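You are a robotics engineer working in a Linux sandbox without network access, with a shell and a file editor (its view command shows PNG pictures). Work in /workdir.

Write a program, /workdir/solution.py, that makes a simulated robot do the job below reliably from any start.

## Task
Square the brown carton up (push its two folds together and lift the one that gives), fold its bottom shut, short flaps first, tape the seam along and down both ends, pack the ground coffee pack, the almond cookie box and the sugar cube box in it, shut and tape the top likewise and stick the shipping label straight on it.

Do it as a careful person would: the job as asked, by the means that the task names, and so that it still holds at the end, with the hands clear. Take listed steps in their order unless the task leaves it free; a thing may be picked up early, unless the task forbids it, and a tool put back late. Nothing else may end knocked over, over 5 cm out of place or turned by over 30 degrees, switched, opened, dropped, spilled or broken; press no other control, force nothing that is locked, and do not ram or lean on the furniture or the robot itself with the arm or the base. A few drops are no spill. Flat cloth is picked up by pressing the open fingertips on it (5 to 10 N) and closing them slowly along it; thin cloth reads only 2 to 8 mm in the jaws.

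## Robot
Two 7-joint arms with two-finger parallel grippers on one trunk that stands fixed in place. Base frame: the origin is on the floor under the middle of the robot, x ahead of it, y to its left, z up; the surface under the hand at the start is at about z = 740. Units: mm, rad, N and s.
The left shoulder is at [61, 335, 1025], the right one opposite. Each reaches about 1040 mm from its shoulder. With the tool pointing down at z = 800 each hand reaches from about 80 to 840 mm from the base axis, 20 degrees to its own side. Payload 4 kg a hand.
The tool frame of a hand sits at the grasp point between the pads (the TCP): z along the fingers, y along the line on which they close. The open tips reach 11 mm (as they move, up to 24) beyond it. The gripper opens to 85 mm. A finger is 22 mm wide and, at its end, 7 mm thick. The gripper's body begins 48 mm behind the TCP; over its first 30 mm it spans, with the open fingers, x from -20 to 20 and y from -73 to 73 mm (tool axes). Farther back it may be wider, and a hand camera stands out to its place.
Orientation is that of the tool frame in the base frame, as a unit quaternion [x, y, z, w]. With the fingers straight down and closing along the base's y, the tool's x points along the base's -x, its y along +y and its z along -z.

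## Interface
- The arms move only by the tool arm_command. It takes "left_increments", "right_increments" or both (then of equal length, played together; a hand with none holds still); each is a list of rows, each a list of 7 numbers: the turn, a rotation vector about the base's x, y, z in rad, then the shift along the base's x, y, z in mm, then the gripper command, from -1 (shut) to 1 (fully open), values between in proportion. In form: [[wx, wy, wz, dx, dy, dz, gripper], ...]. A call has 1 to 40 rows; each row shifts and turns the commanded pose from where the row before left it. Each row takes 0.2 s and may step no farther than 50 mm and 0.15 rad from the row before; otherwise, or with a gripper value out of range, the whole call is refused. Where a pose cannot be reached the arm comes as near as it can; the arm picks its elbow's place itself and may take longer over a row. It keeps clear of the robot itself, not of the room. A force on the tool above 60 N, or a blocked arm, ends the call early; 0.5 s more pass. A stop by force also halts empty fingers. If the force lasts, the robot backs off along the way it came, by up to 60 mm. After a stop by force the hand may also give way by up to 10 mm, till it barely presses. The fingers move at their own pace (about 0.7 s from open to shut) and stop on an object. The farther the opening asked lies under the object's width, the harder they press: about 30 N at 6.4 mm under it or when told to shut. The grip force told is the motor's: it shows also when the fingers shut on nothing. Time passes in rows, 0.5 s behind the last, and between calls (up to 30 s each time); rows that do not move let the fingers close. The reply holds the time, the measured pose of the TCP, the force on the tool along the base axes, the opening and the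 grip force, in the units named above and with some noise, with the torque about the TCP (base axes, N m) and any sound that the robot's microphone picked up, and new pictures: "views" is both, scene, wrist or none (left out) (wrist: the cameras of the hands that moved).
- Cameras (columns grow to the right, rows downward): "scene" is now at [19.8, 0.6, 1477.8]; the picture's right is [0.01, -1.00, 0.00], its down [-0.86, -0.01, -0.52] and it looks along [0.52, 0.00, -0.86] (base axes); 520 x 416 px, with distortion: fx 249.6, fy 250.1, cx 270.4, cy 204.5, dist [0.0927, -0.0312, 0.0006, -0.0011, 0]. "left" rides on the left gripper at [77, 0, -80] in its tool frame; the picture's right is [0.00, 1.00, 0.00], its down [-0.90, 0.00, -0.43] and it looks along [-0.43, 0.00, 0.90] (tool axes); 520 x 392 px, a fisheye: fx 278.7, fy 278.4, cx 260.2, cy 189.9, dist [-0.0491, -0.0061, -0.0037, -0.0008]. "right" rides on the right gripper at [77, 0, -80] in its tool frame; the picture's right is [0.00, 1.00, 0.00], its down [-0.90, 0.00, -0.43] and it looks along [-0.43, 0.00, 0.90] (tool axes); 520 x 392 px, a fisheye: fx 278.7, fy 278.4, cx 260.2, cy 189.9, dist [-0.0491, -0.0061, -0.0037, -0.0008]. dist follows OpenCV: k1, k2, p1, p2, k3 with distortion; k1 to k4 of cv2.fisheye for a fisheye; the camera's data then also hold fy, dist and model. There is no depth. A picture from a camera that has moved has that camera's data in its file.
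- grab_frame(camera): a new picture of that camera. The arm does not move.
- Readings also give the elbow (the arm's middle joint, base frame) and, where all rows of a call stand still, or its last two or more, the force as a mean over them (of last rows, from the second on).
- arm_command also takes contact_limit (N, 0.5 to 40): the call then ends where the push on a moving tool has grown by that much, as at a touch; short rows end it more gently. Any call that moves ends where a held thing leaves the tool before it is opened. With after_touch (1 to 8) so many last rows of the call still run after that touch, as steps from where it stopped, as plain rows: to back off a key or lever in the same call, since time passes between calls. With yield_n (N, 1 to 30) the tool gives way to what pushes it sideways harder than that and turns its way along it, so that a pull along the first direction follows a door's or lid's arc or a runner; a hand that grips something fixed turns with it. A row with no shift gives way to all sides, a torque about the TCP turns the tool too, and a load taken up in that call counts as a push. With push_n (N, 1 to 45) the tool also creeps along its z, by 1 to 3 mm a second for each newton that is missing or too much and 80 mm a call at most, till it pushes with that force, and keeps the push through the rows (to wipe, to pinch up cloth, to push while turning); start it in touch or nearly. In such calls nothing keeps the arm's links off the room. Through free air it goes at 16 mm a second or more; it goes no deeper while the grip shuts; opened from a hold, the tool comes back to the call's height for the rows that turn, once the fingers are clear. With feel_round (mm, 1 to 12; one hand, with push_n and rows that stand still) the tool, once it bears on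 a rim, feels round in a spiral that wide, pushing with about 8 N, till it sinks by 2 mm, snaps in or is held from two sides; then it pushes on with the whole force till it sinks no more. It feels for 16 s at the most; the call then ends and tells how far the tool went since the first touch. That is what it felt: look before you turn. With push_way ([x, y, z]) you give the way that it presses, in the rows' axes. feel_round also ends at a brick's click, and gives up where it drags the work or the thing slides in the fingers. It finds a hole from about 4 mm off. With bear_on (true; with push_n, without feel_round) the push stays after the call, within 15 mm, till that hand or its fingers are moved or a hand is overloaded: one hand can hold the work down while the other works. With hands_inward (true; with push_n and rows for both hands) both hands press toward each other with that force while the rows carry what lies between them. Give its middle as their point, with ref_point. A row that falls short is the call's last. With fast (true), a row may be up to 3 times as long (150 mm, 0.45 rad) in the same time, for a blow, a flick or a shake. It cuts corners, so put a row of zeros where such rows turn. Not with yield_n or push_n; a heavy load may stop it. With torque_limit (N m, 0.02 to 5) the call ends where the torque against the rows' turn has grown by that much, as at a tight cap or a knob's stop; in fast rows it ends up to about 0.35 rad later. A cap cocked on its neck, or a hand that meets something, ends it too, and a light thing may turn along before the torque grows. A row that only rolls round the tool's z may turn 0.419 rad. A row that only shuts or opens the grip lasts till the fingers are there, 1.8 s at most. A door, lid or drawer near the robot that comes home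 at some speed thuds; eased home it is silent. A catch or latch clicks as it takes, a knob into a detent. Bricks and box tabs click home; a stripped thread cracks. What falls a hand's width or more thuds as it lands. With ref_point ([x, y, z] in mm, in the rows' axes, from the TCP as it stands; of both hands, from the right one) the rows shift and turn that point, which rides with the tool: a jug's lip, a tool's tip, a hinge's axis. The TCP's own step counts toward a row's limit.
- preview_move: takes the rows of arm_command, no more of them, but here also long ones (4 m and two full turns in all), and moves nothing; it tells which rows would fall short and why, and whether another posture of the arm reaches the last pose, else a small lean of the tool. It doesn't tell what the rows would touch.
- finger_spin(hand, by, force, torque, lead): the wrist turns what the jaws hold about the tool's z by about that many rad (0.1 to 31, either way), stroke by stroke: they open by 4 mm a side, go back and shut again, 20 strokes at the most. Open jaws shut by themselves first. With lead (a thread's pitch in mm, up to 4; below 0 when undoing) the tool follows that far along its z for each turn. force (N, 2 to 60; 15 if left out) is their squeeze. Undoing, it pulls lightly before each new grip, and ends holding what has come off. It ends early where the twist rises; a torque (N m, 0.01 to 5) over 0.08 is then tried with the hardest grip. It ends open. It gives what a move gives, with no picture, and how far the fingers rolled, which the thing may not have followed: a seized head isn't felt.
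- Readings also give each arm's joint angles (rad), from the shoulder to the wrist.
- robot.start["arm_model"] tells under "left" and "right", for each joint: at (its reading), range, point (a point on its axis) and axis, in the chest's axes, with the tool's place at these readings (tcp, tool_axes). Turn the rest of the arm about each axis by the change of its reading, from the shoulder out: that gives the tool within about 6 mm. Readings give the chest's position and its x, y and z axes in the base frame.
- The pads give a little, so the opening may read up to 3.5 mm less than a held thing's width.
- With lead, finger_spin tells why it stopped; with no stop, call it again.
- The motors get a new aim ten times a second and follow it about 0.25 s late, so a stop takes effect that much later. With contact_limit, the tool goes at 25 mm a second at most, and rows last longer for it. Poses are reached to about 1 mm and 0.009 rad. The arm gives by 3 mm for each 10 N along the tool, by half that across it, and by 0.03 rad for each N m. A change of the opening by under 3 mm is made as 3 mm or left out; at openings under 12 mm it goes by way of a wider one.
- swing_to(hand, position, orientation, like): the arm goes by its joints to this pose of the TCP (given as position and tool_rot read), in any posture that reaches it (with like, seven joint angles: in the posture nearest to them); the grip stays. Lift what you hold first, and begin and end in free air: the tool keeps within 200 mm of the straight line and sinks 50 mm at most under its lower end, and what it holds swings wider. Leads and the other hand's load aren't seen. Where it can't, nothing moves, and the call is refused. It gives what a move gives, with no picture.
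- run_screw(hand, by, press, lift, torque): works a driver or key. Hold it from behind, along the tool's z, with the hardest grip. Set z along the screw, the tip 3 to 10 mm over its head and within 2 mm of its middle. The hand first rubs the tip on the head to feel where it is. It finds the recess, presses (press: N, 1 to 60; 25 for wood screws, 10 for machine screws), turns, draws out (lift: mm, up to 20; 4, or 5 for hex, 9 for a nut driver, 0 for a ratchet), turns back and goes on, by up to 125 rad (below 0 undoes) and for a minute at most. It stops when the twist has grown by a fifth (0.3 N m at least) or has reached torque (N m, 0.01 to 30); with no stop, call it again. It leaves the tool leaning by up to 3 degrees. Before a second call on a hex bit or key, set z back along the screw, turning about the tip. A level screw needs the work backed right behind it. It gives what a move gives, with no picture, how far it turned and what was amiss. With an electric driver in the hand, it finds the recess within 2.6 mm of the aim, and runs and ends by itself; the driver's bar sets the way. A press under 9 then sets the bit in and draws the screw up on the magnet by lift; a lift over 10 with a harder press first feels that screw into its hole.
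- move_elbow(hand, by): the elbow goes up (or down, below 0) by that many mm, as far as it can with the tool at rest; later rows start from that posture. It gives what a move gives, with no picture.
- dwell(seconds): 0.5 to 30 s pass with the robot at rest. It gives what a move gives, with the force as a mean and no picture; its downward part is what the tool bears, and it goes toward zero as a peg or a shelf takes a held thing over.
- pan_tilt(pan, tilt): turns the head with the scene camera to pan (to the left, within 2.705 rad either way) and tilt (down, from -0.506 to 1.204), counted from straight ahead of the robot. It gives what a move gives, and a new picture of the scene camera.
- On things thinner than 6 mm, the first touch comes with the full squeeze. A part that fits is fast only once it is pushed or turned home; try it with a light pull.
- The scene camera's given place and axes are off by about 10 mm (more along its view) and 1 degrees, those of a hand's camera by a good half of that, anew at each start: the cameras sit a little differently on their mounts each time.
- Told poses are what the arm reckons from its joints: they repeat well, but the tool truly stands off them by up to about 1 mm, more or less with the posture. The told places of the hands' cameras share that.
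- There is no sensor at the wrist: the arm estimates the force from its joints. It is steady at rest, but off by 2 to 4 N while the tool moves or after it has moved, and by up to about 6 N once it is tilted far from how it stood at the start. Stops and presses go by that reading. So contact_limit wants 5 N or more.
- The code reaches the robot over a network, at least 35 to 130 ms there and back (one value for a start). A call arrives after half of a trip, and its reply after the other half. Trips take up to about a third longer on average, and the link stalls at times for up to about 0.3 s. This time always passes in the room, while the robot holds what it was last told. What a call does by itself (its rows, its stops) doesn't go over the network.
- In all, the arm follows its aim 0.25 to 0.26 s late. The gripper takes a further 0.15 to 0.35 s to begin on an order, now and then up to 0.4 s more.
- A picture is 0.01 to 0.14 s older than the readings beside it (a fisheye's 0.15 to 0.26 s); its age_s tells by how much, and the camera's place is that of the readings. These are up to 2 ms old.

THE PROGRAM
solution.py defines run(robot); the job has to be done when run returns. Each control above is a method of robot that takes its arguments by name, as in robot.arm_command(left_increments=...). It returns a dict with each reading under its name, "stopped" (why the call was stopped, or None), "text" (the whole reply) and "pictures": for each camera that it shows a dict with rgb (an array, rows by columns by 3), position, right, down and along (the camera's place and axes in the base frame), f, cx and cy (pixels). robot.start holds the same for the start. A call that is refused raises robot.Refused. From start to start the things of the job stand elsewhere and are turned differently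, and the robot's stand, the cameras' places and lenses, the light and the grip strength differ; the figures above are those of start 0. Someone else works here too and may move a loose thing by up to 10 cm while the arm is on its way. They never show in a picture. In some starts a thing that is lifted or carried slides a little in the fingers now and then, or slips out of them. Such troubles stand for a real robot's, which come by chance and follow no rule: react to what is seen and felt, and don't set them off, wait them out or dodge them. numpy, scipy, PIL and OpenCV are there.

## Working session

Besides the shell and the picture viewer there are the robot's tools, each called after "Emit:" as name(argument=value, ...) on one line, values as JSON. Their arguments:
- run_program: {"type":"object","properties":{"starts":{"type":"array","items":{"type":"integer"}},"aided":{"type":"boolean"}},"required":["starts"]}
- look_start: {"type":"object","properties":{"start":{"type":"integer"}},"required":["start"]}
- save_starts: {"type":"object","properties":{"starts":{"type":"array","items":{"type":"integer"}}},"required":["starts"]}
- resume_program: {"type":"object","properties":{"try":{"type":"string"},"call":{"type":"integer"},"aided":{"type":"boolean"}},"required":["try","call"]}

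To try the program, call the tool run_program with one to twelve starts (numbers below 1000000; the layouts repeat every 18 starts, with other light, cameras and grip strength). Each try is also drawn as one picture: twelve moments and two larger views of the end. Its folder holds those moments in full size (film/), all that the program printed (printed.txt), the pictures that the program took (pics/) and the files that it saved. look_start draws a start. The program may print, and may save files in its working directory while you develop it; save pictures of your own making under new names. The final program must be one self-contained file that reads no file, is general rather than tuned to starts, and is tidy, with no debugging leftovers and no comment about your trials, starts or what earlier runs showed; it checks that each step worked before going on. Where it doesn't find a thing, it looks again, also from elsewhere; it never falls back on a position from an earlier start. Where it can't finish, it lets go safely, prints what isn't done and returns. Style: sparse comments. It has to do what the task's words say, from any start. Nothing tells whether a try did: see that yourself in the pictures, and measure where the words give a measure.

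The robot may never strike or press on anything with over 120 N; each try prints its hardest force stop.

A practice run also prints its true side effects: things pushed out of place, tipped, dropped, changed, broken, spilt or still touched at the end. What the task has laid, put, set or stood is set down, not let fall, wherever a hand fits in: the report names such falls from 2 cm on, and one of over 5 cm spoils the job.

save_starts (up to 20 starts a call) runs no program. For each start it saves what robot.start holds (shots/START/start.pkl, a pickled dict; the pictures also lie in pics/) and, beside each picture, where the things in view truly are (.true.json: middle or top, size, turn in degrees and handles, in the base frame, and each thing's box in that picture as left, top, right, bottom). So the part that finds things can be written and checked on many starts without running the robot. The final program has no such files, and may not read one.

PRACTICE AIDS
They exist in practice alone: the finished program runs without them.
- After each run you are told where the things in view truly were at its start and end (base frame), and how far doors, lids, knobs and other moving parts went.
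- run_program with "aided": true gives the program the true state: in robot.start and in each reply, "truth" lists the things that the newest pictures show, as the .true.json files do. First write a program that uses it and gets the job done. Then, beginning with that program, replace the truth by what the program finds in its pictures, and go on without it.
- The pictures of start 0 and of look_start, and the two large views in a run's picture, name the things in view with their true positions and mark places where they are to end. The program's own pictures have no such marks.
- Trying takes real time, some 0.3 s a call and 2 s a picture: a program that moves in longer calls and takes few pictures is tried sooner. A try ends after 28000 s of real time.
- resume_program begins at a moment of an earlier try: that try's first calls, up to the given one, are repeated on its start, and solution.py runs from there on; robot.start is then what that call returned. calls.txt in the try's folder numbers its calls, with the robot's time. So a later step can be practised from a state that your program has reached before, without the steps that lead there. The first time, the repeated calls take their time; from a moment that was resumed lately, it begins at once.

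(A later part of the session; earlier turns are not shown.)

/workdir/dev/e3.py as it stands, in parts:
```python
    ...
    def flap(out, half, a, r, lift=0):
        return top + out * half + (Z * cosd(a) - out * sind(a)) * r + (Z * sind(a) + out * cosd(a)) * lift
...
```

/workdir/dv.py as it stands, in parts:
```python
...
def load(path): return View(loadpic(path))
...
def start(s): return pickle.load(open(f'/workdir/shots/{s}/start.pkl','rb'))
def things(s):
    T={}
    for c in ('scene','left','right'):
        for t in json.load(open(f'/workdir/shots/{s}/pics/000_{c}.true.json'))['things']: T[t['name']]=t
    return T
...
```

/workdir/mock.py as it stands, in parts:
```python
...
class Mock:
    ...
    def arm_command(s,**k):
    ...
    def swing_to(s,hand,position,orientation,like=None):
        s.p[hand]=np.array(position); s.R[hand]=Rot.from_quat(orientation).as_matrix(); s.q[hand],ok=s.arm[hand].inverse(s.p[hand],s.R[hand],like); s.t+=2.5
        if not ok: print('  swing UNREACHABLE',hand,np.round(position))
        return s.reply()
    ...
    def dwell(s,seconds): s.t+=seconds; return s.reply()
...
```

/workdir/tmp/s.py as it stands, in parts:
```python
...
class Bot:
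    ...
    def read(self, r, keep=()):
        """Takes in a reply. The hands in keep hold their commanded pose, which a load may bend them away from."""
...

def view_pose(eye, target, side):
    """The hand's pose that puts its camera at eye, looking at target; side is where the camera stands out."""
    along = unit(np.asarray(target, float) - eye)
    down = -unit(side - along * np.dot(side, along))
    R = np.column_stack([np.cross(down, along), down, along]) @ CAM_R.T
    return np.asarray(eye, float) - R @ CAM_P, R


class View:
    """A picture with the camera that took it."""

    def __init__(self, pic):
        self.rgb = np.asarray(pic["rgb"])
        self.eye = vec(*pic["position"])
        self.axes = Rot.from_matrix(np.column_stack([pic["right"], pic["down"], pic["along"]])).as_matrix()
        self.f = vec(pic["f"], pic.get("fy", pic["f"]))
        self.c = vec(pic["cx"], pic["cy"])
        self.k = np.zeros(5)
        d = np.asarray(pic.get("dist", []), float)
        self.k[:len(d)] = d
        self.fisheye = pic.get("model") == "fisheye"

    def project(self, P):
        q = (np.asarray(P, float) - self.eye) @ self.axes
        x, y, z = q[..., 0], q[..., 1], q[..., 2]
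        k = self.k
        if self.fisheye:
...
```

```bash
mkdir -p /workdir/src && cd /workdir/src && cat > 00_base.py <<'EOF'
"""Sets up a flat carton, tapes its bottom, packs three goods, tapes its top and labels it. Units: mm, degrees, N."""
import itertools
import math
import re

import cv2
import numpy as np
from scipy.spatial import ConvexHull
from scipy.spatial.transform import Rotation as Rot

X, Y, Z = np.eye(3)
HANDS = ("left", "right")
SIDE = {"left": 1, "right": -1}
TABLE = 740.0
SAFE = 1030.0


class Trouble(Exception):
    """A step didn't work."""


class Slipped(Trouble):
    """The held thing left the hand."""


def vec(*a):
    return np.array(a, float)


def norm(v):
    return float(np.linalg.norm(v))


def unit(v):
    return np.asarray(v, float) / norm(v)


def cosd(a):
    return math.cos(math.radians(a))


def sind(a):
    return math.sin(math.radians(a))


def wrap(a, period=360):
    return (a + period / 2) % period - period / 2


def rot(axis, deg):
    return Rot.from_rotvec(unit(axis) * math.radians(deg)).as_matrix()


def turn_between(a, b):
    return Rot.from_matrix(b @ a.T).as_rotvec()


class Place:
    """A pose on the table."""

    def __init__(self, x, y, yaw):
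        c, s = cosd(yaw), sind(yaw)
        self.yaw, self.c, self.R = yaw, vec(x, y, TABLE), np.array([[c, -s, 0], [s, c, 0], [0, 0, 1]])
        self.e1, self.e2 = self.R[:, 0], self.R[:, 1]

    def at(self, a, b, z=0):
        return self.c + self.R @ (a, b, z)

    def put(self, points):
        return self.c + np.asarray(points, float) @ self.R.T

    def local(self, points):
        return (np.asarray(points, float) - self.c) @ self.R

    def moved(self, a, b, turn=0):
        return Place(*self.at(a, b)[:2], self.yaw + turn)

    def toward(self, other, k):
        return Place(*(self.c + (other.c - self.c) * k)[:2], self.yaw + wrap(other.yaw - self.yaw) * k)


def tool(z, x):
    """Tool axes with the fingers along z and the camera's side towards x."""
    z = unit(z)
    x = unit(np.asarray(x, float) - z * np.dot(x, z))
    return np.column_stack([x, np.cross(z, x), z])


def tip(opening):
    """How far the fingertips reach beyond the TCP."""
    return math.sqrt(57.5**2 - (opening / 2 - 5.5)**2) - 33


def tips_at(R, point, opening, edge=0):
    """The pose (place, axes, opening) that has the fingertips' middle, or their edge along the tool's x, at point."""
    return np.asarray(point, float) - R @ (edge, 0, tip(opening)), R, opening


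def shifted(pose, d):
    return (pose[0] + d, *pose[1:])


def raised(pose, z=SAFE):
    return shifted(pose, Z * max(0, z - pose[0][2]))


FORWARD = tool(-Z, X)
EOF
cat > 10_arm.py <<'EOF'


class Arm:
    """Kinematics of one arm, in the base frame."""

    def __init__(self, start, hand):
        m = start["arm_model"][hand]
        axes, chest = np.array(start["chest axes"], float).T, vec(*start["chest position"])
        self.side = SIDE[hand]
        self.at, self.range = vec(*m["at"]), np.array(m["range"])
        self.point = np.array(m["point"]) @ axes.T + chest
        self.axis = np.array([unit(axes @ a) for a in m["axis"]])
        self.tcp = axes @ m["tcp"] + chest
        self.R = Rot.from_matrix(axes @ np.array(m["tool_axes"]).T).as_matrix()
        self.K = np.array([np.cross(np.eye(3), a) for a in self.axis])
        self.KK = self.K @ self.K

    def forward(self, q):
        d = (q - self.at)[:, None, None]
        turns = np.eye(3) + np.sin(d) * self.K + (1 - np.cos(d)) * self.KK
        R, t, points, axes = np.eye(3), np.zeros(3), np.zeros((7, 3)), np.zeros((7, 3))
        for i in range(7):
            points[i], axes[i] = R @ self.point[i] + t, R @ self.axis[i]
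            R = R @ turns[i]
            t = points[i] - R @ self.point[i]
        return R @ self.tcp + t, R @ self.R, points, axes

    def inverse(self, p, R, q, rounds=40, fixed=None):
        q = np.array(q, float)
        for _ in range(rounds):
            tcp, Rq, points, axes = self.forward(q)
            e = np.concatenate([(p - tcp) / 300, cv2.Rodrigues(R @ Rq.T)[0][:, 0]])
            if e @ e < 2e-5:
                return q, True
            arm = (tcp - points) / 300
            J = np.hstack([axes[:, [1, 2, 0]] * arm[:, [2, 0, 1]] - axes[:, [2, 0, 1]] * arm[:, [1, 2, 0]], axes]).T
            if fixed is not None:
                J[:, fixed] = 0
            dq = J.T @ np.linalg.solve(J @ J.T + 1e-3 * np.eye(6), e)
            q = np.clip(q + dq * min(1, 0.4 / max(np.abs(dq).max(), 1e-9)), self.range[:, 0], self.range[:, 1])
        return q, False

    def ease(self, q):
        """How far a posture is from the joints' ends, a straight wrist, the table and the other arm."""
        elbow = self.forward(q)[2][3]
        room = np.minimum(q - self.range[:, 0], self.range[:, 1] - q) * [1, 1, 1, 3, 1, 2, 1]
        return min(room.min(), 0.25 + 0.6 * abs(q[5]), (self.side * elbow[1] - 110) / 200, (elbow[2] - 900) / 250)

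    def follow(self, q, poses, floor=-1.0):
        """The least ease along a path that starts in posture q."""
        p, R = self.forward(q)[:2]
        worst = 9.0
        for p1, R1, *_ in poses:
            a = turn_between(R, R1)
            n = int(max(norm(p1 - p) / 90, norm(a) / 0.3)) + 1
            for k in range(1, n + 1):
                q, ok = self.inverse(p + (p1 - p) * k / n, cv2.Rodrigues(a * k / n)[0] @ R, q, 8)
                worst = min(worst, self.ease(q)) if ok else -1.0
                if worst <= floor:
                    return worst
            p, R = p1, R1
        return worst

    def postures(self, p, R):
        """Postures that reach a pose, for several places of the elbow and both ways of the wrist."""
        for q3 in (-0.6, -0.3, -0.9, 0.0, -1.2, 0.3):
            for q5, q7 in ((0, 0), (0, 2), (0, -2), (-1.8, 0), (1.8, 0), (-1.8, 2), (-1.8, -2)):
                q, ok = self.inverse(p, R, [-0.1, 0.7, q3, 1.7, q5, 1.1, q7], 25, fixed=2)
                if ok:
                    other = q * [1, 1, 1, 1, 1, -1, 1]
                    other[[4, 6]] -= math.pi * np.sign(q[[4, 6]])
                    yield from (q, other)
                    break

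    def best(self, poses):
        """The ease and the first posture of the easiest way along a path; a wrist bent the usual way is preferred."""
        top, choice = -1.0, None
        for q in self.postures(*poses[0][:2]):
            toll = 0.15 * (q[5] < 0)
            score = min(self.follow(q, poses, top + toll), 0.6) - toll
            if score > top:
                top, choice = score, q
        return top, choice
EOF
cat > 50_paths.py <<'EOF'


def press_pose(h, flat, turn, z):
    """Shut fingertips over the flat carton, the two hands side by side on a line turned against its length."""
    line = flat.moved(70, 0, turn)
    return tips_at(tool(-Z, line.e2), line.at(-90 * SIDE[h], 0, z), 0)


def lifter_pose(flat, angle, reach=193, back=0):
    """The left fingertips at the rim of the front wall, which stands at that angle on its hinge."""
    return tips_at(tool(-Z, flat.e1), flat.at(100 - back - reach * cosd(angle), 0, 3 + reach * sind(angle)), 50, 11)


def blocker_pose(flat, lean, gap, back=0):
    """The right fingertips behind the right fold."""
    R = tool(-Z * cosd(lean) - flat.e1 * sind(lean), -flat.e1)
    return tips_at(R, flat.at(240 - back + gap, 0, 2 + 22 * sind(lean)), 50, 11)


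def opening_paths(flat):
    """Both hands from the folds to where the front wall stands upright; the carton slides to the left meanwhile."""
    left, right = [], []
    for a in (0, 3, 6, 10, *range(15, 90, 5), 89):
        k = np.clip((a - 25) / 55, 0, 1)
        left.append(lifter_pose(flat, a, 193, 130 * k))
        right.append(blocker_pose(flat, 46 * k, -5 + 7 * k, 130 * k))
    for a, gap in ((94, 6), (99, 14), (103, 26), (105, 45)):
        left.append(lifter_pose(flat, a, 193 + (a - 89) * 0.3, 130))
        right.append(blocker_pose(flat, 46, gap, 130))
    right += [shifted(right[-1], flat.e1 * a + Z * z) for a, z in ((40, 30), (120, 130), (170, 190))]
    return {"left": left + left[-1:] * 3, "right": right}


def overbend_pose(flat, angle):
    reach = np.interp(angle, (90, 105, 130), (201, 200, 203))
    return tips_at(tool(-Z, flat.e1), flat.at(-26 - 200 * cosd(angle), 0, 4 + reach * sind(angle)), 50, 11)


def clamp_pose(h, box, z, roll, gap, hold, most):
    """A hand flat on a long wall. The carton's middle is z over the table; roll is 0 upright, 90 lying, 180 bottom up.
    hold is the hands' place across the carton and towards its top, most how steeply they come down on it when it stands."""
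    inward, up, slope = -SIDE[h] * box.e2, Z * cosd(roll) + box.e1 * sind(roll), most * cosd(roll)
    grip = box.at(0, 0, z) + np.cross(up, box.e2) * hold[0] + up * hold[1]
    edge = math.copysign(11, slope)
    return tips_at(tool(inward * cosd(slope) - up * sind(slope), up), grip + up * edge - inward * (74 + gap), 60, edge)


def standing_path(h, tube, spot, gap):
    path = [clamp_pose(h, tube, z, 90, gap, *STAND_HOLD) for z in (104, 180)]
    return path + [clamp_pose(h, tube.toward(spot, k), 180, 90 + 90 * k, gap, *STAND_HOLD) for k in np.linspace(0, 1, 13)[1:]]


def flipping_path(h, box, spot, gap):
    path = [clamp_pose(h, box, z, 180, gap, *FLIP_HOLD) for z in (121, 180)]
    return path + [clamp_pose(h, box.toward(spot, k), 180, 180 - 180 * k, gap, *FLIP_HOLD) for k in np.linspace(0, 1, 25)[1:]]


STAND_HOLD, FLIP_HOLD = ((48, 0), 35), ((0, 18), 45)


class Flap:
    """A hand's poses on a flap that it folds inward from upright by some angle."""

    def __init__(self, R, hinge, out, opening, reach):
        self.R, self.hinge, self.out, self.opening, self.reach = R, hinge, out, opening, reach

    def pose(self, angle, lift=0, reach=None):
        R, n = self.R, -Z * sind(angle) - self.out * cosd(angle)
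        bulk = 11 * abs(R[:, 0] @ n) + (self.opening / 2 + 7) * abs(R[:, 1] @ n)
        along = (Z * cosd(angle) - self.out * sind(angle)) * (reach or self.reach)
        return tips_at(R, self.hinge + along - n * (4 + lift + bulk), self.opening)


def short_flaps(box, rim):
    e1, e2 = box.e1, box.e2
    return {"left": Flap(tool(-Z - e2 * 0.4, e2), box.at(100, -4, rim - 4), e1, 0, 46),
            "right": Flap(tool(-Z + e1 * 0.2 + e2 * 0.35, -e2), box.at(-100, 4, rim - 4), -e1, 0, 46)}


def long_flaps(box, rim):
    return {h: Flap(tool(-Z - box.e2 * s * 1.2, box.e2 * s), box.at(0, 70 * s, rim), box.e2 * s, 60, 50) for h, s in SIDE.items()}


def spread_flaps(box, rim):
    return {h: Flap(tool(-Z - box.e2 * s * 0.4, box.e2 * s), box.at(0, 74 * s, rim), -box.e2 * s, 30, 48) for h, s in SIDE.items()}


def span_pose(box, rim):
    """The open left hand across the seam, one finger on each long flap."""
    return tips_at(tool(-Z, box.e1), box.at(-45, 0, rim + 4), 85)


def side_pose(box, rim):
    """The left hand on the left rim of the shut carton, clear of the seam."""
    return tips_at(tool(-Z - box.e2 * 0.9, box.e2), box.at(0, 60, rim + 11), 85)


ROLLER, ROLLER_R = vec(141, -50, 0), 12.5
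GUN_GRIP = vec(-43, -17, 1)


class Gun:
    """The tape gun as the right hand holds it: the TCP's place and axes in the gun's frame."""

    def __init__(self, p=GUN_GRIP, droop=0):
        self.p, self.droop, self.R = p, droop, rot(Y, -droop) @ FORWARD

    def pose(self, box, a, z, lean, b=0):
        """The hand's pose with the roller at that place of the carton; lean 0 is nose down, below 0 nose ahead."""
        nose, back = -Z * cosd(lean) - box.e1 * sind(lean), box.e1 * cosd(lean) - Z * sind(lean)
        A = np.column_stack([nose, back, np.cross(nose, back)])
        return box.at(a, b, z) + A @ (self.p - ROLLER), A @ self.R, 0

    def course(self, box, top, lean):
        """The outline of the whole run, from beside the far wall to the cut."""
        marks = ((135, top + 70, -25, -100), (140, top + 20, -25), (140, top - 50, lean), (112, top - 50, lean), (112, top + 8, lean),
                 (0, top + 8, -25), (-110, top + 8, -55), (-110, top - 64, -55), (-110, top - 64, -40), (-150, top - 64, -40), (-150, top - 30, -40, -120))
        return [self.pose(box, *m) for m in marks]


def label_poses(label):
    """The left hand level beside the label's free end, and on it."""
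    d = rot(Z, -72) @ label.e1
    R = tool(d, np.cross(Z, d))
    return [(label.at(-39, 0, 75) - d * back, R, 30) for back in (80, 36)]
EOF
cd /workdir && cat > kmap.py <<'EOF'
import sys,pickle,time
for f in ('00_base','10_arm','50_paths'): exec(open(f'/workdir/src/{f}.py').read())
S=pickle.load(open('/workdir/shots/0/start.pkl','rb')); A={h:Arm(S,h) for h in HANDS}
def tape(box,rim,droop,lean): return A['right'].best(Gun(vec(-43-droop*0.4,-17,0),droop).course(box,rim+4,lean))[0]
if __name__=='__main__':
    t=time.time()
    for yaw in map(int,sys.argv[1:]):
      for lean in (-20,):
        print('yaw',yaw,'lean',lean)
        for x in (420,460,500,540,580,620):
            print(x,' | '.join(' '.join('%3.0f'%(100*max(-.09,tape(Place(x,y,yaw),r,d,lean))) for r,d in ((172,0),(172,35),(106,0),(106,35))) for y in (-120,-220,-320)),flush=True)
    print(time.time()-t)
EOF
(python3 kmap.py 0 10 20 > tmp/k1 & python3 kmap.py 30 40 > tmp/k2; wait); cat tmp/k1 tmp/k2
```

```text
yaw 0 lean -20
420  -9  -9  -9  -9 |  -9  -9  -9  -9 |  52  20  60  11
460  -9  -9  -9  -9 |  18  -9  21  -9 |  58  18  58   8
500  -9  -9  -9  -9 |  43  -9  46  -9 |  48  21  56  12
540  21  -9  24  -9 |  60  -9  60  -9 |  29  30  39  21
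580  56  -9  59  -9 |  60  -9  60  -9 |  -9  44   5  36
620  60  -9  60  -9 |  41  -9  47  -9 |  -9  26  -9  54
yaw 10 lean -20
420  -9  -9  -9  -9 |  56  -9  59  -9 |  18  60  29  60
460  18  -9  21  -9 |  60  -9  60  -9 |  15  60  24  60
500  51  -9  53  -9 |  57   3  55  -9 |  -9  54   1  60
540  60  -9  60  -9 |  33  21  43  11 |  -9  30  -9  60
580  59  -9  59  -9 |  -9  42  -9  34 |  -9  -9  -9  35
620  -9  12  -9   3 |  -9  -9  -9  58 |  -9  -9  -9  -9
yaw 20 lean -20
420  51  -9  54  -9 |  41  46  53  38 |  -9  42  -9  60
460  60  -9  60  -9 |  28  58  37  50 |  -9  26  -9  56
500  53   0  53  -9 |  -9  60   9  60 |  -9  -9  -9  36
540   9  26  26  17 |  -9  32  -9  60 |  -9  -9  -9  -9
580  -9  41  -9  48 |  -9  -9  -9  29 |  -9  -9  -9  -9
620  -9  -9  -9  -9 |  -9  -9  -9  -9 |  -9  -9  -9  -9
15.475539684295654
yaw 30 lean -20
420  49  26  57  17 |   3  56  13  60 |  -9   5  -9  30
460  23  48  33  40 |  -9  37  -9  60 |  -9  -9  -9  15
500  -9  54  -9  60 |  -9   2  -9  42 |  -9  -9  -9  -9
540  -9  -9  -9  53 |  -9  -9  -9  -9 |  -9  -9  -9  -9
580  -9  -9  -9  -9 |  -9  -9  -9  -9 |  -9  -9  -9  -9
620  -9  -9  -9  -9 |  -9  -9  -9  -9 |  -9  -9  -9  -9
yaw 40 lean -20
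420   0  58  10  60 |  -9  18  -9  48 |  -9  -9  -9  -9
460  -9  29  -9  60 |  -9  -9  -9  22 |  -9  -9  -9  -9
500  -9  -9  -9  25 |  -9  -9  -9  -9 |  -9  -9  -9  -9
540  -9  -9  -9  -9 |  -9  -9  -9  -9 |  -9  -9  -9  -9
580  -9  -9  -9  -9 |  -9  -9  -9  -9 |  -9  -9  -9  -9
620  -9  -9  -9  -9 |  -9  -9  -9  -9 |  -9  -9  -9  -9
14.738804578781128
```

```bash
cd /workdir && sed -i 's/for q3 in (-0.6, -0.3, -0.9, 0.0, -1.2, 0.3):/for q3 in (-0.6, -0.3, -0.9, 0.0, -1.2, 0.3, -1.5):/' src/10_arm.py && python3 - <<'EOF'
import re
p='/workdir/src/50_paths.py'; s=open(p).read()
s=s.replace("(-110, top + 8, -55), (-110, top - 64, -55), (-110, top - 64, -40), (-150, top - 64, -40), (-150, top - 30, -40, -120))","(-110, top + 8, -51), (-110, top - 64, -51), (-110, top - 64, -40), (-135, top - 64, -36), (-135, top - 30, -30, -120))")
open(p,'w').write(s)
p='/workdir/kmap.py'; s=open(p).read()
s=s.replace("(-20,)","(-25,)").replace("(-120,-220,-320)","(-150,-200,-250,-300,-350)").replace("'%3.0f'%(100*max(-.09,tape(Place(x,y,yaw),r,d,lean))) for r,d in ((172,0),(172,35),(106,0),(106,35))","'%3.0f'%(100*max(-.09,min(tape(Place(x,y,yaw),r,d,lean) for r in (172,106)))) for d in (0,35)")
open(p,'w').write(s)
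EOF
(python3 kmap.py -8 0 6 > tmp/k1 & python3 kmap.py 12 18 24 > tmp/k2; wait); cat tmp/k1 tmp/k2
```

```text
yaw -8 lean -25
420  -9  -9 |  -9  -9 |  -9  -9 |  24  -9 |  60  -9
460  -9  -9 |  -9  -9 |  -9  -9 |  39  -9 |  60  -9
500  -9  -9 |  -9  -9 |  21  -9 |  59  -9 |  60  -9
540  -9  -9 |  18  -9 |  48  -9 |  60  -9 |  56  -9
580  29  -9 |  49  -9 |  60  -9 |  60  -9 |  39   9
620  60  -9 |  60  -9 |  60  -9 |  51  -9 |  -9  28
yaw 0 lean -25
420  -9  -9 |  -9  -9 |  27  -9 |  60  -9 |  42  39
460  -9  -9 |  12  -9 |  48  -9 |  60  -9 |  40  39
500  11  -9 |  39  -9 |  60  -9 |  60  -9 |  36  44
540  44  -9 |  60  -9 |  60  -9 |  44  10 |   6  55
580  60  -9 |  60  -9 |  55  -9 |  14  28 |  -9  45
620  60  -9 |  57  -9 |  -9  15 |  -9  50 |  -9  -9
yaw 6 lean -25
420  -9  -9 |  23  -9 |  60  -9 |  48  27 |  32  60
460  18  -9 |  49  -9 |  60  -9 |  45  31 |  23  60
500  49  -9 |  60  -9 |  60  -9 |  39  41 |  -9  56
540  60  -9 |  60  -9 |  40  13 |   4  55 |  -9  33
580  60  -9 |  43   0 |  -9  35 |  -9  41 |  -9  -9
620  -9   2 |  -9  28 |  -9  33 |  -9  -9 |  -9  -9
24.532008171081543
yaw 12 lean -25
420  26  -9 |  59  -9 |  56  16 |  38  60 |   9  55
460  56  -9 |  60  -9 |  48  25 |  28  60 |  -9  44
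500  60  -9 |  57  -9 |  37  39 |   0  58 |  -9  24
540  57  -9 |  38  19 |  -9  58 |  -9  33 |  -9  -9
580  16  14 |  -9  45 |  -9  31 |  -9  -9 |  -9  -9
620  -9  45 |  -9  -9 |  -9  -9 |  -9  -9 |  -9  -9
yaw 18 lean -25
420  60  -9 |  60   7 |  39  53 |  17  60 |  -9  34
460  60  -9 |  47  22 |  30  60 |  -9  49 |  -9  16
500  50   4 |  31  41 |  -9  57 |  -9  26 |  -9  -9
540  17  30 |  -9  58 |  -9  26 |  -9  -9 |  -9  -9
580  -9  45 |  -9  -9 |  -9  -9 |  -9  -9 |  -9  -9
620  -9  -9 |  -9  -9 |  -9  -9 |  -9  -9 |  -9  -9
yaw 24 lean -25
420  60   3 |  40  45 |  24  60 |  -9  41 |  -9  11
460  43  24 |  27  60 |  -9  51 |  -9  21 |  -9  -9
500  16  48 |  -9  52 |  -9  25 |  -9  -9 |  -9  -9
540  -9  43 |  -9  11 |  -9  -9 |  -9  -9 |  -9  -9
580  -9  -9 |  -9  -9 |  -9  -9 |  -9  -9 |  -9  -9
620  -9  -9 |  -9  -9 |  -9  -9 |  -9  -9 |  -9  -9
34.40641379356384
```

```bash
cd /workdir/src && cat > 20_bot.py <<'EOF'


def roll_of(h, R):
    """How a hand is rolled: 0 with its camera ahead, 90 with it outward, -180 with it towards the robot."""
    axis = np.cross(R[:, 2], -Z)
    x = R[:, 0] if norm(axis) < 1e-6 else rot(axis, math.degrees(math.atan2(norm(axis), -R[2, 2]))) @ R[:, 0]
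    return wrap(SIDE[h] * math.degrees(math.atan2(x[1], x[0])) + 40) - 40


def rolled(h, roll):
    return rot(Z, SIDE[h] * roll) @ FORWARD


class Bot:
    """Moves the hands along paths of poses (place, axes, opening) and keeps the last readings."""

    def __init__(self, robot):
        self.robot = robot
        self.arm = {h: Arm(robot.start, h) for h in HANDS}
        self.p, self.R, self.q, self.force, self.width, self.aim = {}, {}, {}, {}, {}, {}
        self.heard = ""
        self.read(robot.start)
        self.grip = dict(self.width)

    def read(self, reply, loaded=()):
        """The hands in loaded keep their commanded pose, which a load may bend them away from."""
        self.last = reply
        self.heard += str(reply.get("heard", ""))
        for h in HANDS:
            self.p[h], self.R[h] = vec(*reply[h + "_position"]), Rot.from_quat(reply[h + "_tool_rot"]).as_matrix()
            self.q[h], self.width[h] = vec(*reply[h + "_joint angles"]), reply[h + "_grip_width"]
            self.force[h] = vec(*reply.get(h + "_mean force", reply[h + "_wrist_force"]))
            if h not in loaded or norm(self.aim[h][0] - self.p[h]) < 1.5:
                self.aim[h] = (self.p[h], self.R[h])

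    def pose(self, h):
        return (*self.aim[h], self.grip[h])

    def rows(self, paths, step, turn):
        """The pose of each row, the hands passing their paths' poses at the same time."""
        out = {h: [self.pose(h)] for h in paths}
        for k in range(max(map(len, paths.values()))):
            legs = {}
            for h, path in paths.items():
                (p, R, _), (p1, R1, opening) = out[h][-1], path[min(k, len(path) - 1)]
                legs[h] = (p, R, p1 - p, turn_between(R, R1), opening)
            n = math.ceil(max(max(norm(d) / step, norm(a) / turn, 0.5) for _, _, d, a, _ in legs.values()))
            for h, (p, R, d, a, opening) in legs.items():
                out[h] += [(p + d * i / n, cv2.Rodrigues(a * i / n)[0] @ R, opening) for i in range(1, n + 1)]
        return {h: v[1:] for h, v in out.items()}

    def play(self, paths, step=49.0, turn=0.149, settle=0, touch=None, carrying=False):
        """Plays the paths together. With touch (N), tells whether they ended early on a touch."""
        todo = {h: v + v[-1:] * settle for h, v in self.rows(paths, step, turn).items()}
        while any(todo.values()):
            args = {"contact_limit": touch} if touch else {}
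            for h, v in todo.items():
                args[h + "_increments"] = [[*map(float, turn_between(a[1], b[1])), *map(float, b[0] - a[0]), float(np.clip(b[2] / 42.5 - 1, -1, 1))]
                                           for a, b in zip([self.aim[h]] + v, v[:40])]
            reply = self.robot.arm_command(**args)
            stop, short = reply["stopped"] or "", "out of reach" in reply["text"]
            row = re.search(r"row (\d+)", stop)
            n = min(int(row[1]) if row else 40, len(v))
            for h, v in todo.items():
                self.aim[h], self.grip[h] = v[n - 1][:2], v[n - 1][2]
            self.read(reply, [h for h in HANDS if not ((stop or short) and h in todo)])
            dbg_call(self)
            if "left the tool" in stop:
                if carrying:
                    raise Slipped("the held thing slipped out")
            elif "changed by" in stop:
                return True
            elif stop:
                raise Trouble("a hand ran into something")
            elif short and any(norm(self.p[h] - v[n - 1][0]) > 12 or norm(turn_between(self.R[h], v[n - 1][1])) > 0.12 for h, v in todo.items()):
                raise Trouble("a pose is out of reach")
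            todo = self.rows({h: v[n - 1:] for h, v in todo.items()}, 49.9, 0.1499) if stop or short and n < len(v) else {h: v[n:] for h, v in todo.items()}
        return False

    def go(self, h, *poses, **how):
        return self.play({h: poses}, **how)

    def both(self, path, **how):
        return self.play({h: path(h) for h in HANDS}, **how)

    def shift(self, h, d, **how):
        return self.go(h, shifted(self.pose(h), d), **how)

    def jaws(self, h, opening, settle=4):
        self.go(h, (*self.aim[h], opening), settle=settle)
        return self.width[h]

    def travel(self, paths, height=SAFE, **how):
        """Brings each hand through the free air to the first pose of its path, in a posture that suits the whole path."""
        routes, swings = {}, {}
        for h, path in paths.items():
            up, over = raised(self.pose(h), height), raised(path[0], height)
            a, b = roll_of(h, up[1]), roll_of(h, over[1])
            half = cv2.Rodrigues(turn_between(up[1], over[1]) / 2)[0] @ up[1]
            wide = Y * SIDE[h] * 60 * (abs(a - b) > 60 and len(paths) > 1)
            routes[h] = [up, ((up[0] + over[0]) / 2 + wide, half if abs(a - b) < 100 else rolled(h, (a + b) / 2), over[2]), over]
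            now = self.arm[h].follow(self.q[h], routes[h] + list(path))
            if now < 0.2:
                ease, q = self.arm[h].best([over, *path])
                if ease > now + 0.05:
                    swings[h] = q
                dbg("   posture", h, "%.2f -> %.2f" % (now, ease), q)
                if self.arm[h].follow(self.q[h], routes[h]) < 0.03 and h in swings:
                    routes[h] = [up]
        dbg_route(self, routes, paths)
        if not swings:
            self.play({h: routes[h] + [paths[h][0]] for h in paths}, **how)
            return
        self.play(routes, **how)
        for h, q in swings.items():
            p, R, _ = raised(paths[h][0], height)
            self.read(self.robot.swing_to(hand=h, position=p.tolist(), orientation=Rot.from_matrix(R).as_quat().tolist(), like=q.tolist()), set(HANDS) - {h})
            dbg_call(self)
        self.play({h: paths[h][:1] for h in paths}, **how)

    def wait(self, seconds):
        self.read(self.robot.dwell(seconds=seconds), HANDS)
EOF
cat > 30_shapes.py <<'EOF'


def block(a0, a1, b0, b1, z0, z1):
    return vec(*itertools.product((a0, a1), (b0, b1), (z0, z1)))


def drum(a, b, r, z0, z1, n=16):
    return vec(*[(a + r * cosd(t), b + r * sind(t), z) for t in np.arange(n) * 360 / n for z in (z0, z1)])


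GOODS = {"ground coffee pack": (115, 58, 40), "almond cookie box": (110, 52, 38), "sugar cube box": (85, 55, 30)}
BULK = {
    "flat carton": [block(-100, 241, -121, 121, 0, 13)],
    "tape gun": [drum(33, 10, 56, 0, 58, 8), block(60, 154, -63, -15, 0, 58), block(-153, -20, -29, -5, 0, 50)],
    "label": [block(-52, 90, -60, 60, 0, 77)],
    "leaflet": [np.vstack([block(0, 193, -210, 210, 0, 25), block(180, 193, -210, 210, 0, 265)])],
    **{name: [block(-a / 2, a / 2, -b / 2, b / 2, 0, c)] for name, (a, b, c) in GOODS.items()},
}


def outline(a0, a1, b0, b1, z, spacing=25):
    a, b = (np.linspace(lo, hi, int((hi - lo) / spacing) + 2) for lo, hi in ((a0, a1), (b0, b1)))
    return vec(*[(i, j, z) for i in a for j in (b0, b1)], *[(i, j, z) for j in b[1:-1] for i in (a0, a1)])


def hand_points(pose):
    """Points on the hand's hull: fingers, knuckles, camera and wrist."""
    p, R, opening = pose
    w = opening / 2
    cuts = ((0, -11, 11, w + 7), (30, -11, 11, w + 12), (35, -20, 20, w + 17), (60, -20, 20, min(73, w + 40)), (95, -20, 20, min(73, w + 61)),
            (105, -58, 97, 22), (145, -58, 97, 22), (145, -45, 45, 45), (215, -45, 45, 45), (285, -45, 45, 45))
    points = np.vstack([outline(x0, x1, -y, y, tip(opening) - back, 45) for back, x0, x1, y in cuts])
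    return p + points @ R.T


class Room:
    """The things on the table, as obstacles."""

    def __init__(self, places):
        self.planes = [ConvexHull(place.put(part)).equations for name, place in places.items() for part in BULK[name]]

    def gap(self, points):
        """The least distance of each set of points (the last but one axis) from the things."""
        return np.min([(points @ e[:, :3].T + e[:, 3]).max(-1).min(-1) for e in self.planes], 0)


def ground(places):
    """A function for how deep points lie within the part of the table that the things show to be there."""
    feet = [place.put(block(-60, 200, -50, 50, 0, 0) if name == "flat carton" else np.vstack(BULK[name])) for name, place in places.items()]
    e = ConvexHull(np.vstack(feet)[:, :2]).equations
    return lambda points: -(points[..., :2] @ e[:, :2].T + e[:, 2]).max(-1)
EOF
python3 - <<'EOF'
p='/workdir/src/50_paths.py'; s=open(p).read()
s=s.replace('''    e1, e2 = box.e1, box.e2
    return {"left": Flap(tool(-Z - e2 * 0.4, e2), box.at(100, -4, rim - 4), e1, 0, 46),
            "right": Flap(tool(-Z + e1 * 0.2 + e2 * 0.35, -e2), box.at(-100, 4, rim - 4), -e1, 0, 46)}
''','''    return {h: Flap(tool(-Z - box.e2 * s * 0.38, box.e2 * s), box.at(-100 * s, -8 * s, rim - 4), -box.e1 * s, 0, 46) for h, s in SIDE.items()}
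''')
s=s.replace("return tips_at(tool(-Z, box.e1), box.at(-45, 0, rim + 4), 85)","return tips_at(tool(-Z + box.e1 * 0.25, box.e1), box.at(-45, 0, rim + 4), 85, -11)")
s=s.replace("for z in (104, 180)]","for z in (104, 210)]").replace("k), 180, 90 + 90 * k","k), 210, 90 + 90 * k")
s=s.replace("for z in (121, 180)]","for z in (121, 195)]").replace("k), 180, 180 - 180 * k","k), 195, 180 - 180 * k")
s=s.replace('''STAND_HOLD, FLIP_HOLD = ((48, 0), 35), ((0, 18), 45)


''','').replace('''

def press_pose''','''

STAND_HOLD, FLIP_HOLD = ((48, 0), 35), ((0, 18), 45)
RIM_UP, RIM_DOWN, FLOOR = 106, 172, 8


def press_pose''',1)
s+='''

def view_pose(eye, target, side):
    """The hand's pose with its camera at eye, looking at target; side is where the camera stands out."""
    along = unit(target - eye)
    R = tool(along, side) @ rot(Y, 25.5)
    return eye - R @ (77, 0, -80), R, 85


def overlook_pose(box, top):
    return view_pose(box.at(0, 135, top + 190), box.at(0, -10, top), box.e2)


def grasp_pose(place, size):
    """The left hand on one of the goods, leaning so that its camera and its back stand out equally far."""
    R = tool(-Z + place.e1 * 0.17, place.e1)
    return tips_at(R, place.at(3, 0, size[2] - 22), size[1] + 18)


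def stow_pose(box, size, along, level):
    """The left hand with one of the goods in the carton, leaning away from the nearer end."""
    place = box.moved(along, 0, -90)
    p, R, opening = grasp_pose(place, size)
    lean, middle = rot(box.e2, -along / 3), place.at(0, 0, size[2] / 2)
    return middle + lean @ (p - middle) + Z * (level + size[1] / 2 * sind(abs(along) / 3)), lean @ R, opening
'''
open(p,'w').write(s)
EOF
cat > 60_plan.py <<'EOF'


def first_easy(arms, ranked, paths, enough=0.2, tries=14):
    """The first of the ranked (cost, place) whose paths the arms manage well, else the best of them."""
    top, choice = -9.0, None
    for cost, place in ranked[:tries]:
        ease = 9.0
        for h, path in paths(place):
            ease = min(ease, arms[h].best(path)[0])
            if ease <= top:
                break
        dbg("   try %.0f %.0f %.0f cost %.0f ease %.2f" % (*place.c[:2], place.yaw, cost, ease))
        if ease > top:
            top, choice = ease, place
        if ease > enough:
            break
    if choice is None:
        raise Trouble("there is no room to work in")
    return choice


def spaced(ranked):
    """The ranked places without those that lie close to a better one."""
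    out = []
    for cost, place in sorted(ranked, key=lambda r: r[0]):
        if all(norm(place.c - p.c) + 4 * abs(place.yaw - p.yaw) > 28 for _, p in out):
            out.append((cost, place))
        if len(out) == 60:
            break
    return out


def squaring_place(arms, places):
    """Where the flat carton has to lie so that both hands fit at its folds."""
    flat = places["flat carton"]
    room, depth = Room({k: v for k, v in places.items() if k != "flat carton"}), ground(places)
    zero = Place(0, 0, 0)
    poses = [lifter_pose(zero, 0, 207), blocker_pose(zero, 0, 7), *opening_paths(zero)["right"][6:20:3]]
    hands = zero.local(np.vstack([hand_points(p) for p in poses]))
    hands = hands[hands[:, 2] < 90]
    rim, walls = outline(-100, 241, -121, 121, 5), block(-60, 200, -45, 45, 0, 0)
    centre = flat.at(70, 0)
    options = [flat] + [Place(centre[0] + dx, centre[1] + dy, yaw).moved(-70, 0)
                        for dx in range(-240, 181, 20) for dy in range(-90, 91, 10) for yaw in range(-120, -59, 6)]
    ranked = []
    for group in (options[i:i + 200] for i in range(0, len(options), 200)):
        fingers, edges = (room.gap(np.array([o.put(points) for o in group])) for points in (hands, rim))
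        inside = depth(np.array([o.put(walls) for o in group])).min(-1)
        for o, f, e, d in zip(group, fingers, edges, inside):
            x, y, _ = o.at(70, 0)
            cost = 4 * max(0, 14 - f) + 20 * max(0, 4 - f) + 3 * max(0, -d) + 0.05 * abs(o.yaw + 88)**1.7 + 0.3 * max(0, x - 600, 370 - x) + 0.3 * max(0, -y - 290)
            if o is not flat:
                cost += 15 + 5 * max(0, 10 - e) + 0.08 * norm(o.at(70, 0) - centre) + 0.1 * abs(o.yaw - flat.yaw)
            ranked.append((cost, o))
    least = min(4, room.gap(flat.put(rim))) - 6
    ranked = spaced((cost + 6 * max(0, least - room.gap(np.vstack([slide_place(flat, o, k).put(rim) for k in np.linspace(0, 1, 9)]))), o)
                    for cost, o in sorted(ranked, key=lambda r: r[0])[:250])

    def paths(o):
        tube = o.moved(40, 0, 90)
        yield "left", [lifter_pose(o, 0), overbend_pose(o, 132)]
        yield "right", opening_paths(o)["right"][::8]
        for h in HANDS:
            yield h, [clamp_pose(h, tube, z, 90, gap, *STAND_HOLD) for z, gap in ((200, 45), (104, 45), (104, -6), (210, -6))]
    return first_easy(arms, ranked, paths)


def slide_place(flat, goal, k):
    return flat.moved(70, 0).toward(goal.moved(70, 0), k).moved(-70, 0)


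def working_place(arms, places, depth, rim, droops):
    """Where the carton has to stand: clear of the things, its seam in the direction that suits the arm with the gun."""
    room, zero = Room(places), Place(0, 0, 0)
    poses = [clamp_pose(h, zero, z, roll, gap, *hold) for h in HANDS for gap in (0, 30)
             for z, roll, hold in ((121, 180, STAND_HOLD), (121, 180, FLIP_HOLD), (55, 0, FLIP_HOLD))]
    hands = zero.local(np.vstack([hand_points(p) for p in poses]))
    hands = hands[hands[:, 2] < 110]
    gun = np.vstack([drum(112, 0, 32, rim - 60, rim - 30, 8), drum(150, 0, 32, rim - 60, rim - 30, 8), drum(200, 0, 30, rim + 20, rim + 90, 8)])
    body = outline(-104, 104, -74, 74, 5)
    ranked = []
    for x, y in itertools.product(range(400, 611, 10), range(-330, -89, 10)):
        yaw = math.degrees(math.atan2(y + 345, x - 60)) - (x - 480) * 0.065 + np.interp(np.mean(droops), (0, 17, 35), (-5, 0, 4))
        o = Place(x, y, yaw)
        near = min(room.gap(o.put(hands)), room.gap(o.put(gun)))
        cost = 2 * max(0, 45 - room.gap(o.put(body))) + 3 * max(0, 15 - near) + 20 * max(0, 3 - min(near, room.gap(o.put(body)) - 8))
        cost += 4 * max(0, 85 - depth(o.c)) + 0.15 * math.hypot(x - 470, y + 210) + 0.5 * max(0, math.hypot(x - 61, y - 335) - 715)
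        ranked.append((cost, o))

    def paths(o):
        for droop in droops:
            yield "right", Gun(GUN_GRIP - X * droop * 0.4, droop).course(o, rim + 4, FAR_LEAN)
        yield "left", [span_pose(o, rim), stow_pose(o, (115, 58, 40), 36, FLOOR), stow_pose(o, (115, 58, 40), -36, FLOOR)]
    return first_easy(arms, spaced(ranked), paths, 0.15)
EOF
sed -i 's/^GUN_GRIP = vec(-43, -17, 1)/GUN_GRIP, FAR_LEAN = vec(-43, -17, 1), -25/' 50_paths.py
```

```text
(no output)
```

```bash
cd /workdir && ./lg 018_start22 1 34 170; ./lg 016_start22 4 22 150
```

```text
up t=72.9 |l 462,-40,1043 F-1.2,-0.6,-0.6 w59 |r 540,-331,1044 F1.4,0.8,2.7 w59
   ready right 0.71 0.71 None
   ready left 0.44 0.44 None
ready t=74.7 |l 595,-108,1036 F-1.3,0.3,-0.4 w0 |r 358,-272,1036 F-1.2,0.5,2.5 w0
outside t=76.0 |l 606,-147,977 F-1.4,-0.6,-0.7 w0 |r 349,-232,976 F-0.6,0.8,1.7 w0
short t=80.2 |l 530,-168,926 F1.0,0.9,4.5 w0 |r 428,-213,925 F-2.8,0.1,8.4 w0
   T  c=454,-123,861 yaw=-160.0 tilt=90 bb=-2 bw=88 lb=102 lw=92 rb=104 rw=92
over t=83.5 |l 449,-78,970 F-0.7,0.7,0.1 w60 |r 490,-228,973 F-0.1,0.1,1.3 w85
   T  c=454,-123,861 yaw=-160.0 tilt=90 bb=-2 bw=88 lb=55 lw=92 rb=57 rw=92
pressed t=85.7 |l 450,-78,970 F-0.6,0.6,0.3 w60 |r 490,-228,906 F0.1,-0.0,8.3 w86
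   T  c=463,-120,861 yaw=-158.0 tilt=90 bb=-2 bw=88 lb=98 lw=92 rb=113 rw=92
long 1 t=89.2 |l 474,-153,942 F1.9,1.1,11.5 w61 |r 490,-228,905 F-0.0,1.2,5.4 w86
   T  c=475,-135,861 yaw=-163.0 tilt=90 bt=7 bw=87 fb=71 lb=98 lw=93 rb=110 rw=93
round t=92.3 |l 474,-153,941 F1.2,1.5,9.7 w61 |r 510,-303,970 F0.0,1.2,2.5 w60
   T  c=474,-135,861 yaw=-163.0 tilt=90 bt=3 bw=87 fb=74 lb=88 lw=93 rb=89 rw=93
long 2 t=97.0 |l 470,-152,936 F-1.3,4.4,5.1 w60 |r 491,-229,936 F-1.2,-5.2,10.3 w61
   T  c=471,-116,860 yaw=-164.0 tilt=90 bb=86 bw=87 fb=86 ft=11 lb=90 lw=93 rb=90 rw=93
off t=100.8 |l 426,-164,1017 F-0.7,-0.9,-0.9 w85 |r 531,-383,1043 F0.2,0.0,1.7 w60
   T  c=471,-115,861 yaw=-164.0 tilt=90 bb=45 bw=88 fb=47 ft=2 lb=88 lw=92 rb=88 rw=92
span t=104.2 |l 437,-203,928 F-1.1,-1.3,11.7 w88 |r 531,-382,1043 F0.2,0.1,1.9 w60
   T  c=471,-115,861 yaw=-164.0 tilt=90 bb=77 bw=88 fb=80 lb=89 lw=92 rb=89 rw=92
over gun t=106.6 |l 437,-203,928 F-1.3,-1.5,11.2 w88 |r 418,-463,790 F-2.4,1.9,4.3 w50
at gun t=108.0 |l 437,-203,928 F-1.3,-1.5,11.2 w88 |r 419,-462,770 F1.6,1.6,3.6 w50
gripped t=110.5 |l 437,-203,928 F-1.3,-1.5,11.2 w88 |r 419,-462,770 F1.2,0.2,5.0 w22
lifted t=114.0 |l 437,-203,928 F-1.4,-1.5,11.2 w88 |r 419,-462,1069 F-0.8,0.9,-1.6 w22
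   gun tau 34.9 grip at [-57. -18.  -7.] tilt 35 d [ 77. -17.  53.]
nose down t=116.2 |l 437,-203,928 F-1.6,-1.1,11.5 w88 |r 553,-374,1103 F-2.1,0.8,-1.5 w22
      >> right hand out of reach, approached as far as the arm can: row 6 (row 6: joint 6 at its end (1 is at the shoulder); short by 19.0 mm and 0.087 rad)
   gun tau 34.4 grip at [-57. -17.  -7.] tilt 61 d [ 77. -17.  53.]
   T  c=471,-116,861 yaw=-164.0 tilt=90 bb=77 fb=80 lb=89 lw=92 rb=89 rw=92
   T  c=397,-93,842 yaw=-81.0 tilt=84 bw=84 lw=96 rw=96
open t=15.4 |l 402,-129,961 F-1.2,-1.1,9.1 w50 |r 453,-410,894 F0.4,2.7,1.1 w50
   T  c=402,-121,842 yaw=100.0 tilt=100 bw=80 lw=100 rw=100
over t=18.6 |l 417,-213,916 F0.1,-0.5,2.7 w49 |r 463,-469,954 F0.1,0.1,2.9 w50
   T  c=410,-156,820 yaw=100.0 tilt=132 bw=48 lw=132
back t=35.3 STOP:row 3 (left hand): the held thing left the tool; the comman |l 414,-192,930 F0.0,0.3,0.3 w49 |r 463,-469,954 F0.1,0.1,2.7 w50
   T  c=408,-145,827 yaw=100.0 tilt=125 bw=55 lw=125
let go t=36.9 |l 413,-192,980 F-0.3,-0.9,0.0 w49 |r 463,-469,954 F0.0,-0.1,2.8 w50
   T  c=398,-83,843 yaw=-80.0 tilt=87 bw=93 lw=87 rw=87
   T  c=398,-82,843 yaw=-80.0 tilt=87 bw=93 lw=87 rw=87
   T  c=398,-82,843 yaw=-80.0 tilt=87 bw=93 lw=87 rw=87
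tube [ 410.99958884 -158.66895     740.        ] 86.7
   ready left -1.00 0.21 [ 0.14  0.91  0.    2.42 -1.88  1.63  1.74]
   ready right 0.57 0.57 None
ready t=52.9 |l 385,-13,975 F-2.0,-0.2,-1.4 w60 |r 434,-294,976 F-0.5,1.8,2.2 w60
pre clamp t=54.3 |l 389,-34,865 F-3.2,0.1,-1.3 w60 |r 431,-275,865 F1.7,0.8,4.2 w60
   T  c=398,-82,843 yaw=-80.0 tilt=87 bw=93 lw=87 rw=87
near t=56.0 |l 391,-50,865 F-2.9,1.3,0.0 w60 |r 431,-269,865 F0.7,0.0,2.8 w60
   T  c=398,-82,843 yaw=-80.0 tilt=87 bw=93 lw=87 rw=87
```

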